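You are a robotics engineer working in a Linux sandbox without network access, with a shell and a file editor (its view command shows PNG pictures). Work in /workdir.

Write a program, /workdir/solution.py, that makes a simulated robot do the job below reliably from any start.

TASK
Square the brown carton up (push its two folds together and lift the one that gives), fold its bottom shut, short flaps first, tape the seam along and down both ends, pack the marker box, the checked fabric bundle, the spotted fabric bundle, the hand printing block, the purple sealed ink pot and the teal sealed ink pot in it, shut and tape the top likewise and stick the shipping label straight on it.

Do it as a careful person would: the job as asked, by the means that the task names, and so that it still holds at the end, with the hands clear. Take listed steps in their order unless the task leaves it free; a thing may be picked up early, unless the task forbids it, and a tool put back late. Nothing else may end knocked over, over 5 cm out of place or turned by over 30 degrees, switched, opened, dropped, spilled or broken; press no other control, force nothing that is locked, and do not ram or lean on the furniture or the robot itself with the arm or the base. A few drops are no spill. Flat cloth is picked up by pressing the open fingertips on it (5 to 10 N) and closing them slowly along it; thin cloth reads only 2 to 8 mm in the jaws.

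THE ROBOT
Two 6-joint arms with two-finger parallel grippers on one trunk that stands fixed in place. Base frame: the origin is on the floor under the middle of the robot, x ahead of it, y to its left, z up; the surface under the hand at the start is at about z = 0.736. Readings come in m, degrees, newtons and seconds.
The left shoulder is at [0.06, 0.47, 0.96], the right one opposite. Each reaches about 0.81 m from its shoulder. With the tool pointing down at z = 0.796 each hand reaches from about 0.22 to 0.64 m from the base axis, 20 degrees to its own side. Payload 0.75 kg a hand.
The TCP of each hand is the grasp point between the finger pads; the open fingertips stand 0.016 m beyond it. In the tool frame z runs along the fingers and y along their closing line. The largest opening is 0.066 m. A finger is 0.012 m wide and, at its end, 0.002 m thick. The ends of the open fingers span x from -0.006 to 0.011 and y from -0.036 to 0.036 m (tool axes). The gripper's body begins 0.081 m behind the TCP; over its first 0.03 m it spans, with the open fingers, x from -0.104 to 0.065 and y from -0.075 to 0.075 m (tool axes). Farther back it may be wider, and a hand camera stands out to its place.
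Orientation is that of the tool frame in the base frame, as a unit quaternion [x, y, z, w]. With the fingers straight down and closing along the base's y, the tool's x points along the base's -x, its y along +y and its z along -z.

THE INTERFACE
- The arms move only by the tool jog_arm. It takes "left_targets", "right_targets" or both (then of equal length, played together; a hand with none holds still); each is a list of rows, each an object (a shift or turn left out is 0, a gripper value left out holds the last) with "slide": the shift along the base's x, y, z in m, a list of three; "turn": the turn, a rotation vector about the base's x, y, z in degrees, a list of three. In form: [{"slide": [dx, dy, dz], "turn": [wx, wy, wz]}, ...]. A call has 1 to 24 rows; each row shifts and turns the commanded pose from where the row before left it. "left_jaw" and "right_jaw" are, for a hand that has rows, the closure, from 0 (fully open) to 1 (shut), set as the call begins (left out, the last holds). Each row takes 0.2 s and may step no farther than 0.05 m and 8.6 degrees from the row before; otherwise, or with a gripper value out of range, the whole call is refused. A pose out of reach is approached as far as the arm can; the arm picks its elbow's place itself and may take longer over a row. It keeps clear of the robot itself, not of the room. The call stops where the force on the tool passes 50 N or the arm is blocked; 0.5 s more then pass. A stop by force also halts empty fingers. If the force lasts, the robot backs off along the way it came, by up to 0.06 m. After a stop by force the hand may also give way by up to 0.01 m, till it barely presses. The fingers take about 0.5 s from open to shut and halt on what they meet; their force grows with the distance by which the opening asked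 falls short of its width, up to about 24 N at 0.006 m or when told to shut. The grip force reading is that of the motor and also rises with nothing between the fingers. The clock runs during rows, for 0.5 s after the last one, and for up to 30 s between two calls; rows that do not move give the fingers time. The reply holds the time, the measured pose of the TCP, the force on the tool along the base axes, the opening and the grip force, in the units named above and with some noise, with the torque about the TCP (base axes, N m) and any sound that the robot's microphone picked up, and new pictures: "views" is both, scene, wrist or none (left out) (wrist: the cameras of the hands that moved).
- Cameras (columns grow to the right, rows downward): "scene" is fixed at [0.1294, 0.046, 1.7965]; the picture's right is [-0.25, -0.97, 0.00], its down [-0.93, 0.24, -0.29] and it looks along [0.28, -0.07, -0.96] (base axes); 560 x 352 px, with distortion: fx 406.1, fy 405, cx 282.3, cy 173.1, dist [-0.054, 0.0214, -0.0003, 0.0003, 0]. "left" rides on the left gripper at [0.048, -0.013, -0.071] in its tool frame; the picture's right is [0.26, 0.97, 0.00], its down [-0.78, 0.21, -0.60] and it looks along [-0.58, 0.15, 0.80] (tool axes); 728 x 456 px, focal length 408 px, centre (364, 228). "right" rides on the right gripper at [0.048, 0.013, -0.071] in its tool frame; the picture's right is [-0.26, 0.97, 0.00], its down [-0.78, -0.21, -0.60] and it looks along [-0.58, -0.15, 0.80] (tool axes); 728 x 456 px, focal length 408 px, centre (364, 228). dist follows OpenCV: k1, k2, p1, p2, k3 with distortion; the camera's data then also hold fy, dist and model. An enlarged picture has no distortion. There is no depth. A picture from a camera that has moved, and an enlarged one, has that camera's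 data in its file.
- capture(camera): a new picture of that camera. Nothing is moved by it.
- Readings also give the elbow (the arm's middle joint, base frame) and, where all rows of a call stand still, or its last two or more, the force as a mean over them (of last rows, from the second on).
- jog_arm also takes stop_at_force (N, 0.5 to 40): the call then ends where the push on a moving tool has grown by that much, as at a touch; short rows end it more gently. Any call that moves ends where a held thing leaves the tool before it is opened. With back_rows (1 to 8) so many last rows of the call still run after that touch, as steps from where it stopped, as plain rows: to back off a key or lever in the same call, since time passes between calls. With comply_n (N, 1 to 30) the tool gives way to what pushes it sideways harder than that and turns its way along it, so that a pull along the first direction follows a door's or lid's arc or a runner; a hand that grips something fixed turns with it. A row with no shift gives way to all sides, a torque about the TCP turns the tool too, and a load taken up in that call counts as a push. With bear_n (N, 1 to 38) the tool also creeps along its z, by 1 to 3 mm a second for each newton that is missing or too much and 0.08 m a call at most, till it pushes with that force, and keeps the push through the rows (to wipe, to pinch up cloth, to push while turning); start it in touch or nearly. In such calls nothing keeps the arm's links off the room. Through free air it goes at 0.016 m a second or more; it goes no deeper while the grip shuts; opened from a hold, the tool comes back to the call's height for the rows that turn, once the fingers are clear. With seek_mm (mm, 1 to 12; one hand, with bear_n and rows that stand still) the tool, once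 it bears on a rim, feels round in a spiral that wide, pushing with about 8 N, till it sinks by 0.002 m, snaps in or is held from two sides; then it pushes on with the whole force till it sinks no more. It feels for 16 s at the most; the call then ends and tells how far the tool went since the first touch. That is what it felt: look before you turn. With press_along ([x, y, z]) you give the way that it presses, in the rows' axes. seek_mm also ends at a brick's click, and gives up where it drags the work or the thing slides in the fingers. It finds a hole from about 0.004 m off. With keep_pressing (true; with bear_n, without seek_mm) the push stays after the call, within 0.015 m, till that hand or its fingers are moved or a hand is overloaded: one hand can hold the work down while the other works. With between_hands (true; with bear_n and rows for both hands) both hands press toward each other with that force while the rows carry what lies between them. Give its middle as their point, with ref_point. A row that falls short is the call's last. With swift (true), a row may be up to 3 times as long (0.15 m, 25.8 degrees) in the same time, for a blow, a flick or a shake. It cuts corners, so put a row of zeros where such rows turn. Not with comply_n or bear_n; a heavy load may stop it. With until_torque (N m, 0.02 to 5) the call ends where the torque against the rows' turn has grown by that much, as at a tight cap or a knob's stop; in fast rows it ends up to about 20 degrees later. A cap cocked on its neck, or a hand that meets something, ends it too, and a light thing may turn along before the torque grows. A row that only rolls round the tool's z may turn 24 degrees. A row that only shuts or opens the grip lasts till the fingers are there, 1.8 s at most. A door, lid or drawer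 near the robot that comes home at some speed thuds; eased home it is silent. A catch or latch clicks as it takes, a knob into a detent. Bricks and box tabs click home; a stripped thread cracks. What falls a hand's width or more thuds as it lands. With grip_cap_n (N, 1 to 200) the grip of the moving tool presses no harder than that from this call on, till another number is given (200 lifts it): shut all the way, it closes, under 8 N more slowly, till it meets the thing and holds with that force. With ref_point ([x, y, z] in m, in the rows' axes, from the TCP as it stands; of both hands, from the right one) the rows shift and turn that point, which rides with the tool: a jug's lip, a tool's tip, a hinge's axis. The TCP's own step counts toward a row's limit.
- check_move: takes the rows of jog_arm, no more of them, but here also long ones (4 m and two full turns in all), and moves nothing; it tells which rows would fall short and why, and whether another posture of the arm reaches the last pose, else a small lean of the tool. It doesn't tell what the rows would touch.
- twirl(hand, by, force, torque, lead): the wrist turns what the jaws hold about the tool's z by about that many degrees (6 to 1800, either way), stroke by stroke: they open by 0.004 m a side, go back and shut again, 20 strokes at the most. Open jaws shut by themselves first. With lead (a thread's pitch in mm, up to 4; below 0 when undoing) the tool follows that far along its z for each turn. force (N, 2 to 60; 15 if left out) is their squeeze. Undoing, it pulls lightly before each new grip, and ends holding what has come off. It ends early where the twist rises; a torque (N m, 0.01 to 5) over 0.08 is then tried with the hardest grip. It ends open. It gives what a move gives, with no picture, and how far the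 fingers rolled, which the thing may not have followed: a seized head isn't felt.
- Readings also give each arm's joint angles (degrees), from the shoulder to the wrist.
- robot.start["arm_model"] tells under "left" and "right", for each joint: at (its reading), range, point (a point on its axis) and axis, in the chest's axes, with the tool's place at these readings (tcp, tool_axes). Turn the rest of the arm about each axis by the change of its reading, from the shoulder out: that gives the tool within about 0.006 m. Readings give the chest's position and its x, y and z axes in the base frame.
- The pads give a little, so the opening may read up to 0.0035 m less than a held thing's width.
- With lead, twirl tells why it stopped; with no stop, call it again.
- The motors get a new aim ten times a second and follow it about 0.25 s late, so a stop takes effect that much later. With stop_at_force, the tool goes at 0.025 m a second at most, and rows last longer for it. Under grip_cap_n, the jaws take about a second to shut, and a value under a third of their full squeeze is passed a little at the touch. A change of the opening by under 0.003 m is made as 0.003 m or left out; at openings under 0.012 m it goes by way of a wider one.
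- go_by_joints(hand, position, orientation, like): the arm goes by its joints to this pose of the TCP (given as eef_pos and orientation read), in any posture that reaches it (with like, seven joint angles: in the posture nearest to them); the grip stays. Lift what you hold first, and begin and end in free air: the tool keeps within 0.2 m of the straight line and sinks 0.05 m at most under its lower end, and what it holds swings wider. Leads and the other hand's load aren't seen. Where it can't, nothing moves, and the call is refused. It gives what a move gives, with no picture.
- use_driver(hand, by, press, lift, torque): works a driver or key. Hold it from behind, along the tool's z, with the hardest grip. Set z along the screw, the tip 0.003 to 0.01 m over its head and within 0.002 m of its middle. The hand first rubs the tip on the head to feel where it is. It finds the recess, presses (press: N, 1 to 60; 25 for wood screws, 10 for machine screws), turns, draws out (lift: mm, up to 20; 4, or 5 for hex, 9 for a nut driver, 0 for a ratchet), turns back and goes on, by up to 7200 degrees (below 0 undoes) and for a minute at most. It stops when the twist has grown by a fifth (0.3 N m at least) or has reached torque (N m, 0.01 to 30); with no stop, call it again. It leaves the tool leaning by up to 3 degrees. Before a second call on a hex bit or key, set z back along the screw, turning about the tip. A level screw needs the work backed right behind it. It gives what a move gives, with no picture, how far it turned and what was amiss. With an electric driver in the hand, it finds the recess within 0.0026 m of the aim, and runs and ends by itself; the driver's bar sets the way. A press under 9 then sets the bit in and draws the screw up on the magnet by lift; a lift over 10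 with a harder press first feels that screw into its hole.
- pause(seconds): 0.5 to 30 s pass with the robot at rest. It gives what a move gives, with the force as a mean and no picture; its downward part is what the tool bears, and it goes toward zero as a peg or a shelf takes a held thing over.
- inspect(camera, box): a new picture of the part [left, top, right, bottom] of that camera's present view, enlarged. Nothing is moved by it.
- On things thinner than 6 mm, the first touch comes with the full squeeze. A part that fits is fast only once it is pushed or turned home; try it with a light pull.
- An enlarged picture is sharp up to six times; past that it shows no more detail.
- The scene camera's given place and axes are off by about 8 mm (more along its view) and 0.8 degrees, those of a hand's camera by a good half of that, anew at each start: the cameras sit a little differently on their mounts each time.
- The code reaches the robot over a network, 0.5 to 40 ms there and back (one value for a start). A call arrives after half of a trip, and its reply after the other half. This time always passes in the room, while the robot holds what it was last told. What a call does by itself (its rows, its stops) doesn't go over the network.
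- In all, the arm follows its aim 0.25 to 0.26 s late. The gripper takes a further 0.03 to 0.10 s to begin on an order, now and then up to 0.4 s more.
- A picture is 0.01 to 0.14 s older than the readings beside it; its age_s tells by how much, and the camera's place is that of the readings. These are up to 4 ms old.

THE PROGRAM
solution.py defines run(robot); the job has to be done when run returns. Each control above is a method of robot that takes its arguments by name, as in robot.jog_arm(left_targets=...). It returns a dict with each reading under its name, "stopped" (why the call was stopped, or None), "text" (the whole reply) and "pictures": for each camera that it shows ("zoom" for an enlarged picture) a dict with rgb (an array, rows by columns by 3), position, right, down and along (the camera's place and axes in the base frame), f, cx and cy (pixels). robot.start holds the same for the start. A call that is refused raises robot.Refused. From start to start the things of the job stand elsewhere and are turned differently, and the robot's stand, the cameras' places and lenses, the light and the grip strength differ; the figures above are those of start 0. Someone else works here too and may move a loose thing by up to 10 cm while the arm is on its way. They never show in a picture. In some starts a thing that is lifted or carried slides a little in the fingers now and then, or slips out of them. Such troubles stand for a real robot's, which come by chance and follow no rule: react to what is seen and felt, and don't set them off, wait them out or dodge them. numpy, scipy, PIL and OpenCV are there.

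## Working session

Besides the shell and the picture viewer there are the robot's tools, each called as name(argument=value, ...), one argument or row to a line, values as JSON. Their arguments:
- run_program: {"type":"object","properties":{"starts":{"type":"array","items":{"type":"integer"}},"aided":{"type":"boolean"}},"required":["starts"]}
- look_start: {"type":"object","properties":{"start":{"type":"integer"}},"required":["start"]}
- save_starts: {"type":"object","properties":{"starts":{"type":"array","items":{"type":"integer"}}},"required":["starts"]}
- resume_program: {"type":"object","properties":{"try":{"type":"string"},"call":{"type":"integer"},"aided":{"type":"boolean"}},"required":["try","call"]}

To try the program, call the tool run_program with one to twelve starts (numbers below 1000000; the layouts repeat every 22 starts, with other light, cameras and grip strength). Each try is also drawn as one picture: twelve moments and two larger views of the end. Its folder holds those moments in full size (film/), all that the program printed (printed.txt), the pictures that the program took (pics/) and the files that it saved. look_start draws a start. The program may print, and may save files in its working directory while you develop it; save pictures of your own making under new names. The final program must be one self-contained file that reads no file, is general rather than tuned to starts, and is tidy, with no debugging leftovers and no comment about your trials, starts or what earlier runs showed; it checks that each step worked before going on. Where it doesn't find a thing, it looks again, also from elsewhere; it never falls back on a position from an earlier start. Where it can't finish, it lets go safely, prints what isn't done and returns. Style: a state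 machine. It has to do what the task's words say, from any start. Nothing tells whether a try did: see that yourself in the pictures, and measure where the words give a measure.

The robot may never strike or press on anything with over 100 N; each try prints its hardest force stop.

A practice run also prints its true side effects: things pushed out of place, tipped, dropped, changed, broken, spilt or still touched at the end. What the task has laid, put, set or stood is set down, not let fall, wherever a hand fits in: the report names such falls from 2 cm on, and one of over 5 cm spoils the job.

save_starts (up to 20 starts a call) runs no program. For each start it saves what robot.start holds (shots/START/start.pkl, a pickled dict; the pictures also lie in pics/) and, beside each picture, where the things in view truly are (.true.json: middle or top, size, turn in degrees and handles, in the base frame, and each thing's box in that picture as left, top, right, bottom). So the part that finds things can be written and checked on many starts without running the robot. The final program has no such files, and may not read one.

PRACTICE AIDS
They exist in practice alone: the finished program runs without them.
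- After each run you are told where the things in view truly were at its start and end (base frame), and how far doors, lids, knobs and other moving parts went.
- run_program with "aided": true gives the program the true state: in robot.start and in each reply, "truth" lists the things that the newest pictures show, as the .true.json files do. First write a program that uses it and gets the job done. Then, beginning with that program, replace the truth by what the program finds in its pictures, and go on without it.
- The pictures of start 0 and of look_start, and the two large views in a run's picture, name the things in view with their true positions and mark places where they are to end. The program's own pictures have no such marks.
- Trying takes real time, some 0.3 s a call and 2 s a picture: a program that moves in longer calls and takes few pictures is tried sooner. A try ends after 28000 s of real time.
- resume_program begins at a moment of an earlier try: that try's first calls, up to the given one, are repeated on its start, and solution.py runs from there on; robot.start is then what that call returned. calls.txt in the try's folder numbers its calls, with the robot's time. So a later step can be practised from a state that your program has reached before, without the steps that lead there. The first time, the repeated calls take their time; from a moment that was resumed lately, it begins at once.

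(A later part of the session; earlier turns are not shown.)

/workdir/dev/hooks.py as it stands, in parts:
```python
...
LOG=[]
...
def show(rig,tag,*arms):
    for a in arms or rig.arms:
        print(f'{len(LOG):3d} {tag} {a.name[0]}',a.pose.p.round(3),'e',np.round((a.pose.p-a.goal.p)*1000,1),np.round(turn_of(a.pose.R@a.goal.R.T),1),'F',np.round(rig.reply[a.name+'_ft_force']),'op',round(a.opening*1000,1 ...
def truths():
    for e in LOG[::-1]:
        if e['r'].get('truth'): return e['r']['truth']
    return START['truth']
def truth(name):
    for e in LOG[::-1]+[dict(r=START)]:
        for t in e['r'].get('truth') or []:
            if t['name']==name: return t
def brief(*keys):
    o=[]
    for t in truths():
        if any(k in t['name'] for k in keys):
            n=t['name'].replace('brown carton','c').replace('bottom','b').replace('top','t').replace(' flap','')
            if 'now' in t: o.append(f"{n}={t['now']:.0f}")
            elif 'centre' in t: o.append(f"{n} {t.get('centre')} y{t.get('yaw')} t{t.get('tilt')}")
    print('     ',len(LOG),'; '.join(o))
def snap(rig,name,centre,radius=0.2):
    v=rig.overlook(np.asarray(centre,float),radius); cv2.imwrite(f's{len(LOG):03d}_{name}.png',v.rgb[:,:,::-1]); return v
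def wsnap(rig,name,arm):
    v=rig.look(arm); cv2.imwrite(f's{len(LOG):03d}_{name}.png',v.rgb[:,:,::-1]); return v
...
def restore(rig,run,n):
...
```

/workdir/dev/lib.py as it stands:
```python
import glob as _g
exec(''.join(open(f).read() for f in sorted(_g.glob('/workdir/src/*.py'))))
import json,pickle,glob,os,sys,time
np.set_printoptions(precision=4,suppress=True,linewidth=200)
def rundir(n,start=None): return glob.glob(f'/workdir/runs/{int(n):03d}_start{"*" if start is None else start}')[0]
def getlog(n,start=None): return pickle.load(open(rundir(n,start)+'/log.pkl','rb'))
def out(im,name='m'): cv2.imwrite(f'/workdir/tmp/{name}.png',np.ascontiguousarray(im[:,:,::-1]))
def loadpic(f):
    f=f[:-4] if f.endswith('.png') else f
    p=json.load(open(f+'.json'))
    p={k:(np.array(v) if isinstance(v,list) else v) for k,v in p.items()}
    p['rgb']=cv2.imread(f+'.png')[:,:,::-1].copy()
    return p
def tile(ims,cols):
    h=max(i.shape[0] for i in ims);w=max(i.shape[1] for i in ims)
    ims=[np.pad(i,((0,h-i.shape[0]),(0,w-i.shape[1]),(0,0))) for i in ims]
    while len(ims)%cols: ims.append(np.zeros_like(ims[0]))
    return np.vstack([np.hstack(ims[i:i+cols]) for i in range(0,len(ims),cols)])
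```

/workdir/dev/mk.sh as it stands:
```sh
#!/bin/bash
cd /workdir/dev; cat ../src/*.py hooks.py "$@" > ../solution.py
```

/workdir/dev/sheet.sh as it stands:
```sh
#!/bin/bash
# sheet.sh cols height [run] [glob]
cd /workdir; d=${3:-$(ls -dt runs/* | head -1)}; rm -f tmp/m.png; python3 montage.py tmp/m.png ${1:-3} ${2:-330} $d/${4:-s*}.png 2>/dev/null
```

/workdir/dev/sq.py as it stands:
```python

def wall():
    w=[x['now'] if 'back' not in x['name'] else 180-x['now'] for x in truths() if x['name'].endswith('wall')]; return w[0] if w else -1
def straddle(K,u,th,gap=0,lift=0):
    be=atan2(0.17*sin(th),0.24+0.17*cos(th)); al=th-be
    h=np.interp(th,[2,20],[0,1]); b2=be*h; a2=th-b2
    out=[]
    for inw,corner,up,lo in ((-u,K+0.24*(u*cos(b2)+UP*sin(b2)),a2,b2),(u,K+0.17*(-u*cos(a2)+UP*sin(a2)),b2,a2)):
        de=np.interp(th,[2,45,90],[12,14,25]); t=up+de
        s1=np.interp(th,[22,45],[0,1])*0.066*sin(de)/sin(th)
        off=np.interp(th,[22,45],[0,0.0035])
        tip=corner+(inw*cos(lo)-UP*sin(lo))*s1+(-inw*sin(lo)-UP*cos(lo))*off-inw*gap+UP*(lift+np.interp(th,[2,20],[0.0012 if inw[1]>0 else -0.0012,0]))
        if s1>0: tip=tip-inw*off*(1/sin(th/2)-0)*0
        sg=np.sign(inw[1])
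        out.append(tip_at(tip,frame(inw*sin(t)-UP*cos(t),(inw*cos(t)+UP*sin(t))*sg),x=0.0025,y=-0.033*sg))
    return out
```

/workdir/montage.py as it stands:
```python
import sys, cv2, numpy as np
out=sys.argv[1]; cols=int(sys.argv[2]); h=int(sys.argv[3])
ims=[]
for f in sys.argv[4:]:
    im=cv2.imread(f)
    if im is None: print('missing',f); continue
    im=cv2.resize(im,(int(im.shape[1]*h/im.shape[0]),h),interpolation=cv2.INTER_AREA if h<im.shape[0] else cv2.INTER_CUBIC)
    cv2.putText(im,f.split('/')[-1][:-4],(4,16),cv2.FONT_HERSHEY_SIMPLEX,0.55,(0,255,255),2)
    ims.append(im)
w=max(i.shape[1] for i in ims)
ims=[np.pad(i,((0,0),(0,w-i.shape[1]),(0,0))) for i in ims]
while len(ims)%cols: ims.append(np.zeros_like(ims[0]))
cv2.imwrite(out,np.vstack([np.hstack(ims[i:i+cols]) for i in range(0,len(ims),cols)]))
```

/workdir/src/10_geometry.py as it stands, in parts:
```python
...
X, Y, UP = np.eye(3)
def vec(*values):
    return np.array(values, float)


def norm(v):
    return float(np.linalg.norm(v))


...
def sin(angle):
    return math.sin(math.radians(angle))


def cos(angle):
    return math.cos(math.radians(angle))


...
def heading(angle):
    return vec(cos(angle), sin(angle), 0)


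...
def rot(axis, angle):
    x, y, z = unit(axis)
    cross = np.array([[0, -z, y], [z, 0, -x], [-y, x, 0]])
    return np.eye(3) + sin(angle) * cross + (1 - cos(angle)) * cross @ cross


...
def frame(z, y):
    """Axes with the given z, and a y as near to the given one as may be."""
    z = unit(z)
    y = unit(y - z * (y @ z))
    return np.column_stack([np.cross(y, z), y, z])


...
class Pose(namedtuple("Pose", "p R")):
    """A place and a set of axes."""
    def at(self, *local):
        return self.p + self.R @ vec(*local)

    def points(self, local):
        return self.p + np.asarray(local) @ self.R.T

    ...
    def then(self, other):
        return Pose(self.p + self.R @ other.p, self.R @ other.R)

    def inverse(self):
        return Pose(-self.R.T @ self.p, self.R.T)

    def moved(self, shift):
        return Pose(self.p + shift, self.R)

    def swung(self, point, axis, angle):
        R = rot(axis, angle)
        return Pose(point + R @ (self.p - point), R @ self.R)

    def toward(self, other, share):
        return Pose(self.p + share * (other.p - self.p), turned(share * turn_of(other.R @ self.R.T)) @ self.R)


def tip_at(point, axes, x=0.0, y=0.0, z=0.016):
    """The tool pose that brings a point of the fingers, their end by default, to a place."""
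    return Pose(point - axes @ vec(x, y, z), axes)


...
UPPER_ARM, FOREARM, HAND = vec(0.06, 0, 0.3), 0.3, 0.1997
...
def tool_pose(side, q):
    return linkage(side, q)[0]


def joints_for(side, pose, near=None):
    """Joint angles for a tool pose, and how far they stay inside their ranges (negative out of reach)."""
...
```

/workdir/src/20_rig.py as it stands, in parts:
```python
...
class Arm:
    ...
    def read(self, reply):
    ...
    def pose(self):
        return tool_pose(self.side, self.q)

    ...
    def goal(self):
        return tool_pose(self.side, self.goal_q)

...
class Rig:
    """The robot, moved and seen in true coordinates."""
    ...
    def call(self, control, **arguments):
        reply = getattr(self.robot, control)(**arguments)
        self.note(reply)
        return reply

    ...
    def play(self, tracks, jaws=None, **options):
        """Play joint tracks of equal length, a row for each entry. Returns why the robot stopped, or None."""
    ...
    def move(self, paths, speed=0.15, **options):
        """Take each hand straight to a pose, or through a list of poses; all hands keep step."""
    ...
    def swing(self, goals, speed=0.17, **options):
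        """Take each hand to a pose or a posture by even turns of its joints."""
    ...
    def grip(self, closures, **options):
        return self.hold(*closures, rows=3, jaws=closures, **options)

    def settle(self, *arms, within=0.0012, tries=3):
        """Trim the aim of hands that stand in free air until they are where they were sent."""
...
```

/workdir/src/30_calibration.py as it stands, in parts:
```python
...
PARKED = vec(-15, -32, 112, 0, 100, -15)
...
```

```bash
cd /workdir/dev; cat > u1.py <<'EOF'

def main(robot):
    rig=Rig(robot); restore(rig,23,28); L,R=rig.arms; u=Y
    def stat():
        t=truth('brown carton'); print(len(LOG),'true',wall(),t['centre'],t['yaw'],t['tilt'],'dist %.3f %.3f'%(norm(L.pose.p-R.pose.p),norm(L.goal.p-R.goal.p)))
    print(L.goal.p,R.goal.p,L.goal.R[:,2],R.goal.R[:,2])
    C=vec(0.428,0,0.7395+0.139)
    A,B=L.goal,R.goal
    for k,(ang,lift) in enumerate(((0,0.03),(0,0.07),(30,0.07),(60,0.07),(90,0.07),(90,0.02),(90,-0.003))):
        P=[p.swung(C,Y,ang).moved(UP*lift) for p in (A,B)]
        print([np.round(joints_for(a.side,p,a.goal_q)[0]) for a,p in zip(rig.arms,P)])
        rig.move({L:P[0],R:P[1]},speed=0.06,views='scene'); stat()
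        if k in(1,3,4,6): snap(rig,'a',C+UP*0.03,0.25)
    L.push=R.push=np.zeros(3)
    for k in range(5):
        rig.move({R:R.goal.moved(-u*0.015),L:L.goal.moved(u*0.015)},speed=0.05,views='scene'); stat()
    snap(rig,'free',C,0.25)
    rig.call('pause',seconds=10); snap(rig,'free',C,0.25); stat(); brief('flap')
EOF
./mk.sh sq.py u1.py
```

```text
(no output)
```

resume_program(
  try="023_start0",
  call=28,
  aided=true,
)

```text
start 0: the program ran to its end; ended at 59 s after 19 calls; force stops 0; side effects: kit carton back top is still touched; kit carton right top is still touched; kit gun is still touched; picture: runs/027_start0/film.png
truly, at the start (base frame, m): brown carton middle [0.433, 0.046, 0.738], turned -90.0 degrees; marker box middle [0.609, 0.271, 0.746], turned -94.0 degrees; brown carton inside top [0.388, 0.047, 0.824], turned -90.0 degrees; checked fabric bundle middle [0.354, 0.337, 0.752], turned -85.0 degrees; spotted fabric bundle middle [0.499, 0.336, 0.752], turned -85.0 degrees; hand printing block middle [0.509, 0.236, 0.757], turned -82.0 degrees; sealed ink pot middle [0.329, 0.237, 0.756], turned -70.0 degrees; sealed ink pot middle [0.419, 0.237, 0.756], turned -70.0 degrees; shipping label middle [0.425, -0.494, 0.811], turned -90.0 degrees; brown carton back bottom flap middle [0.338, -0.123, 0.747], turned to 0.0 degrees (shut 90.0, open 0.0); brown carton front bottom flap middle [0.339, 0.047, 0.738], turned to 0.0 degrees (shut 90.0, open 0.0); brown carton left bottom flap middle [0.343, 0.082, 0.744], turned to 0.0 degrees (shut 90.0, open 0.0); brown carton back wall middle [0.432, -0.123, 0.747], turned to 178.0 degrees (shut 90.0, open 0.0); tissue paper pack middle [0.555, 0.531, 0.751], turned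 -88.0 degrees; brown carton left wall middle [0.433, 0.082, 0.744], turned to 2.0 degrees (shut 90.0, open 0.0); brown carton back top flap middle [0.526, -0.124, 0.747], turned to 0.0 degrees (shut 90.0, open 0.0)
truly, at the end (base frame, m): brown carton middle [0.362, 0.023, 0.759], turned -99.0 degrees; marker box middle [0.609, 0.271, 0.746], turned -94.0 degrees; checked fabric bundle middle [0.354, 0.337, 0.752], turned -85.0 degrees; spotted fabric bundle middle [0.499, 0.336, 0.752], turned -85.0 degrees; hand printing block middle [0.509, 0.236, 0.757], turned -82.0 degrees; sealed ink pot middle [0.329, 0.237, 0.756], turned -70.0 degrees; sealed ink pot middle [0.419, 0.237, 0.756], turned -70.0 degrees; shipping label middle [0.425, -0.494, 0.811], turned -90.0 degrees; brown carton right top flap middle [0.439, -0.148, 0.819], turned to -1.2 degrees (shut 90.0, open 0.0); brown carton left wall middle [0.392, 0.107, 0.838], turned to 67.0 degrees (shut 90.0, open 0.0); brown carton left top flap middle [0.479, 0.094, 0.821], turned to -1.1 degrees (shut 90.0, open 0.0); brown carton right wall middle [0.352, -0.133, 0.837], turned to 67.0 degrees (shut 90.0, open 0.0); brown carton back top flap middle [0.472, -0.063, 0.897], turned to 1.2 degrees (shut 90.0, open 0.0); brown carton left bottom flap middle [0.305, 0.122, 0.856], turned to 0.0 degrees (shut 90.0, open 0.0); brown carton back wall middle [0.382, -0.048, 0.916], turned to 113.0 degrees (shut 90.0, open 0.0); brown carton right bottom flap middle [0.265, -0.119, 0.854], turned to 0.0 degrees (shut 90.0, open 0.0)
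truly, parts that move: brown carton back bottom flap turns from 90 (shut) to 0 (open) degrees: 0 at the start, 0 to 0 on the way, 0 at the end; brown carton front bottom flap turns from 90 (shut) to 0 (open) degrees: 0 at the start, 0 to 1.2 on the way, 1.2 at the end; brown carton left bottom flap turns from 90 (shut) to 0 (open) degrees: 0 at the start, 0 to 0 on the way, 0 at the end; brown carton back wall turns from 90 (shut) to 0 (open) degrees: 178 at the start, 49.2 to 178 on the way, 113 at the end; brown carton left wall turns from 90 (shut) to 0 (open) degrees: 2 at the start, 2 to 130.8 on the way, 67 at the end; brown carton back top flap turns from 90 (shut) to 0 (open) degrees: 0 at the start, 0 to 3.4 on the way, 1.2 at the end; brown carton left top flap turns from 90 (shut) to 0 (open) degrees: 0 at the start, -1.1 to 0 on the way, -1.1 at the end; brown carton right wall turns from 90 (shut) to 0 (open) degrees: 92.2 at the start, 67 to 130.8 on the way, 67 at the end
[0.4309 0.1094 0.8988] [ 0.4291 -0.1507  0.8948] [-0.0069 -0.9926 -0.1209] [ 0.0062  0.8825 -0.4703]
[array([ 24.,  32., 107., 103.,  70., -51.]), array([ 21.,  22., 109.,  80.,  56., -33.])]
29 true 103.7 [0.446, 0.016, 0.817] -90.0 41 dist 0.274 0.260
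[array([ 24.,  27., 107., 101.,  69., -44.]), array([ 21.,  17., 107.,  76.,  58., -25.])]
30 true 111.2 [0.429, 0.005, 0.847] -90.0 43 dist 0.252 0.260
[array([ 22.,  31., 102.,  98.,  72., -13.]), array([19., 27., 94., 71., 74.,  6.])]
32 true 111.4 [0.39, 0.004, 0.857] -109.0 47 dist 0.252 0.260
[array([22., 35., 98., 98., 77., 16.]), array([17., 37., 84., 74., 89., 31.])]
33 true 113.2 [0.383, 0.005, 0.863] -113.0 48 dist 0.250 0.260
[array([ 21.,  38.,  97., 101.,  80.,  43.]), array([17., 46., 80., 83., 99., 53.])]
35 true 113.0 [0.387, 0.003, 0.866] -118.0 49 dist 0.252 0.260
[array([ 21.,  45.,  96., 102.,  81.,  38.]), array([17., 52., 79., 82., 98., 48.])]
37 true 130.8 [0.385, 0.006, 0.828] -115.0 41 dist 0.255 0.260
[array([ 21.,  49.,  95., 102.,  82.,  35.]), array([17., 55., 78., 82., 98., 46.])]
38 true 126.6 [0.386, 0.011, 0.822] -114.0 36 dist 0.262 0.260
40 true 113.2 [0.383, 0.011, 0.821] -111.0 32 dist 0.294 0.290
41 true 93.4 [0.376, 0.022, 0.794] -106.0 20 dist 0.323 0.320
42 true 74.2 [0.368, 0.026, 0.764] -102.0 14 dist 0.349 0.350
43 true 69.3 [0.364, 0.024, 0.763] -100.0 13 dist 0.377 0.380
44 true 67.1 [0.362, 0.023, 0.759] -99.0 11 dist 0.397 0.410
47 true 67.0 [0.362, 0.023, 0.759] -99.0 11 dist 0.398 0.410
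      47 c right t=-1; c left t=-1; c back t=1; c left b=0; c right b=0
```

```bash
cd /workdir; dev/sheet.sh 3 330
```

```text
(no output)
```

View /workdir/tmp/m.png

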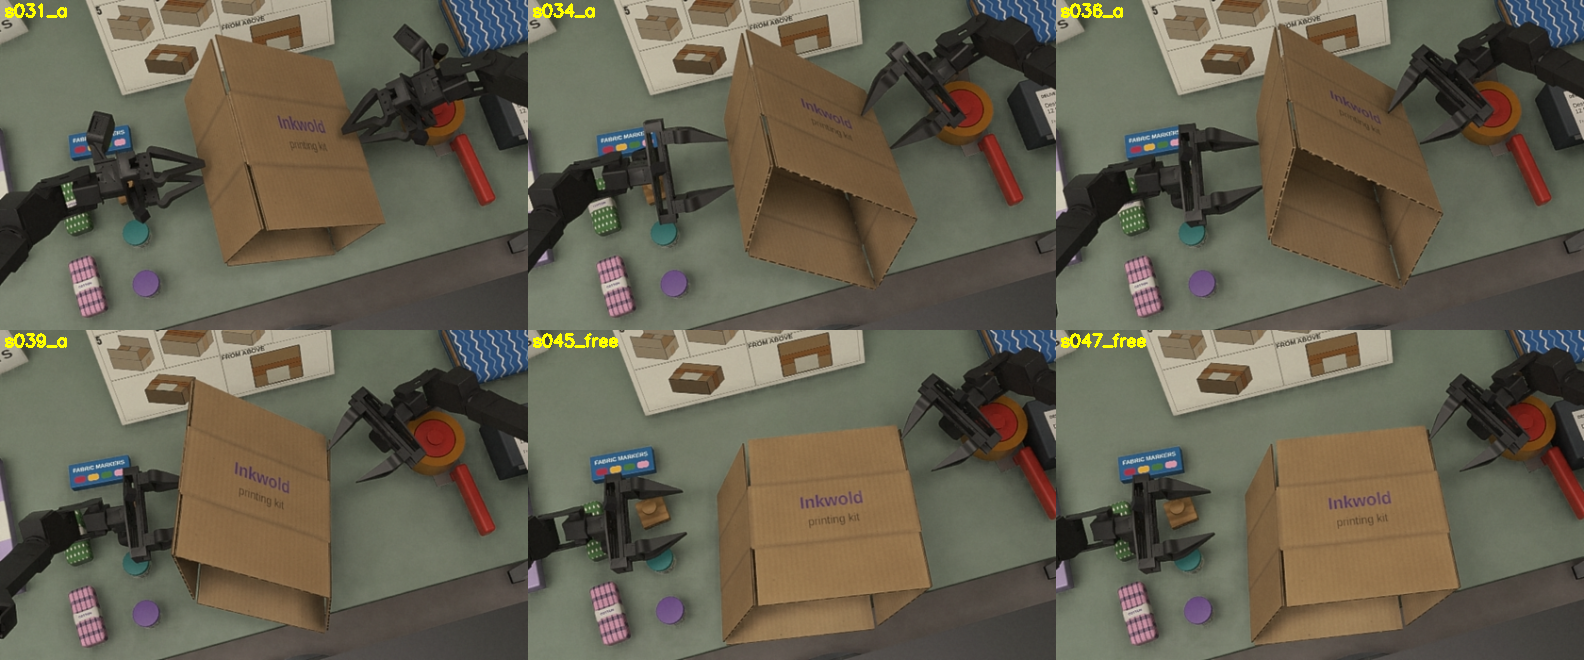

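```bash
cd /workdir; for r in 023 024 025 026; do echo == $r; tail -n 22 runs/${r}_start0/printed.txt | cut -c1-150; done
```

```text
== 023
30 th [80  0] true 75.8 [0.455, 0.033, 0.794] -92.0 28 dist 0.328 0.281
31 th [65  0] true 59.5 [0.454, 0.038, 0.784] -91.0 23 dist 0.343 0.296
32 th [50  0] true 41.5 [0.453, 0.043, 0.773] -91.0 17 dist 0.355 0.305
33 th [35  0] true 30.6 [0.445, 0.044, 0.764] -91.0 13 dist 0.357 0.324
36 th [35  4] true 30.2 [0.444, 0.044, 0.764] -91.0 13 dist 0.356 0.324
39 th [115   4] true 115.0 [0.456, 0.02, 0.814] -94.0 40 dist 0.258 0.224
41 th [100   0] true 102.0 [0.456, 0.023, 0.809] -94.0 37 dist 0.284 0.252
42 th [85  0] true 82.6 [0.454, 0.029, 0.798] -92.0 30 dist 0.318 0.274
43 th [70  0] true 64.1 [0.452, 0.034, 0.787] -90.0 24 dist 0.340 0.292
44 th [55  0] true 46.1 [0.451, 0.039, 0.777] -90.0 19 dist 0.353 0.303
45 th [40  0] true 34.0 [0.448, 0.042, 0.767] -90.0 14 dist 0.356 0.315
48 th [40  4] true 33.9 [0.448, 0.042, 0.767] -90.0 14 dist 0.355 0.315
51 th [135   4] true 132.1 [0.457, 0.015, 0.816] -94.0 41 dist 0.219 0.180
53 th [120   0] true 120.9 [0.457, 0.014, 0.817] -94.0 42 dist 0.244 0.214
54 th [105   0] true 108.1 [0.458, 0.018, 0.812] -95.0 38 dist 0.271 0.243
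55 th [90  0] true 92.1 [0.456, 0.024, 0.802] -93.0 33 dist 0.302 0.268
56 th [75  0] true 71.7 [0.453, 0.03, 0.79] -91.0 26 dist 0.331 0.287
57 th [60  0] true 53.3 [0.453, 0.034, 0.781] -91.0 21 dist 0.348 0.300
58 th [45  0] true 38.4 [0.453, 0.038, 0.77] -91.0 16 dist 0.354 0.307
61 th [45  4] true 37.8 [0.453, 0.038, 0.769] -91.0 15 dist 0.354 0.307
62 th [45  4] true 36.4 [0.439, 0.047, 0.738] -90.0 0 dist 0.468 0.467
64 th [45  4] true 36.4 [0.439, 0.047, 0.738] -90.0 0 dist 0.469 0.467
== 024
29 true 86.1 [0.453, 0.028, 0.803] -91.0 33 dist 0.318 0.284 [9.7, 5.2, -0.4] [3.8, -4.8, 8.7]
30 true 79.7 [0.448, 0.031, 0.802] -89.0 32 dist 0.331 0.308 [11.1, 1.0, -5.4] [7.0, -1.3, 2.8]
31 true 76.6 [0.435, 0.033, 0.799] -90.0 30 dist 0.338 0.332 [9.6, -3.4, -9.1] [3.8, 1.1, -0.1]
32 true 66.3 [0.433, 0.039, 0.805] -90.0 27 dist 0.358 0.356 [9.6, -3.7, -9.7] [6.3, 2.5, -2.2]
33 true 20.8 [0.432, 0.061, 0.764] -90.0 13 dist 0.381 0.380 [10.3, -2.8, -8.3] [8.2, 2.6, -4.9]
34 true 20.3 [0.432, 0.065, 0.738] -90.0 0 dist 0.405 0.404 [9.4, -3.4, -8.4] [10.3, 2.9, -6.5]
35 true 20.3 [0.432, 0.065, 0.738] -90.0 0 dist 0.428 0.428 [9.5, -3.2, -7.4] [9.9, 2.2, -7.0]
36 true 20.3 [0.432, 0.065, 0.738] -90.0 0 dist 0.452 0.452 [7.6, -1.5, -8.1] [10.4, 1.8, -5.6]
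37 true 20.3 [0.432, 0.065, 0.738] -90.0 0 dist 0.533 0.532 [-0.3, -0.6, -7.1] [1.0, 1.5, -7.3]
39 true 20.3 [0.432, 0.065, 0.738] -90.0 0 dist 0.533 0.532 [-0.1, -1.4, -6.2] [-0.1, 0.9, -7.1]
== 025
52 true 126.4 [0.457, 0.016, 0.815] -94.0 40 dist 0.236 0.204 [9.7, 6.4, 0.7] [5.6, 0.9, 17.6]
53 true 120.9 [0.454, 0.02, 0.812] -93.0 38 dist 0.252 0.228 [11.8, 2.2, -2.8] [4.6, -0.1, 20.2]
54 true 115.3 [0.452, 0.023, 0.81] -91.0 37 dist 0.268 0.252 [13.6, -2.0, -6.7] [5.1, -0.7, 19.1]
55 true 109.3 [0.447, 0.027, 0.809] -89.0 35 dist 0.284 0.276 [13.9, -3.8, -10.6] [5.1, -2.7, 18.3]
56 true 99.7 [0.444, 0.035, 0.807] -88.0 34 dist 0.308 0.300 [12.3, -5.5, -12.6] [3.2, -4.1, 12.4]
57 true 90.5 [0.441, 0.046, 0.808] -88.0 35 dist 0.330 0.324 [9.1, -2.9, -11.2] [0.7, -0.1, 4.2]
58 true 57.900000000000006 [0.433, 0.054, 0.808] -90.0 34 dist 0.349 0.348 [8.7, -4.0, -10.3] [2.7, 1.3, 2.3]
59 true 45.80000000000001 [0.431, 0.064, 0.807] -90.0 35 dist 0.370 0.372 [8.1, -3.1, -10.0] [5.6, 2.0, -1.5]
60 true 43.7 [0.431, 0.116, 0.893] -91.0 42 dist 0.453 0.452 [10.2, -1.7, -11.1] [1.5, 0.3, -6.4]
62 true 43.7 [0.431, 0.116, 0.893] -91.0 42 dist 0.453 0.452 [9.4, -1.0, -11.6] [1.2, 1.1, -5.1]
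== 026
33 true 84.3 [0.455, 0.028, 0.803] -90.0 33 dist 0.322 0.284 [10.7, 5.5, -0.2] [9.7, -5.4, 6.6]
34 true 78.6 [0.449, 0.03, 0.802] -88.0 31 dist 0.334 0.308 [10.7, 1.2, -5.6] [10.9, -2.9, 0.1]
35 true 75.6 [0.439, 0.033, 0.8] -88.0 30 dist 0.340 0.332 [10.4, -2.7, -8.2] [7.6, 0.5, -2.4]
36 true 67.1 [0.433, 0.039, 0.804] -90.0 28 dist 0.357 0.356 [10.5, -3.1, -9.8] [7.4, 3.0, -3.5]
37 true 30.7 [0.432, 0.063, 0.738] -90.0 0 dist 0.381 0.380 [8.6, -3.2, -8.0] [10.0, 3.8, -6.7]
38 true 30.8 [0.432, 0.063, 0.738] -90.0 0 dist 0.405 0.404 [10.0, -3.3, -8.0] [9.4, 3.6, -6.8]
39 true 30.8 [0.432, 0.063, 0.738] -90.0 0 dist 0.427 0.428 [9.6, -3.1, -8.0] [10.3, 2.9, -7.3]
40 true 30.8 [0.432, 0.063, 0.738] -90.0 0 dist 0.452 0.452 [7.9, -2.5, -7.3] [10.6, 2.3, -5.4]
41 true 30.8 [0.432, 0.063, 0.738] -90.0 0 dist 0.532 0.532 [-0.4, -1.2, -7.1] [0.6, 0.8, -6.2]
43 true 30.8 [0.432, 0.063, 0.738] -90.0 0 dist 0.533 0.532 [0.1, -1.7, -7.1] [1.0, 0.7, -6.7]
```

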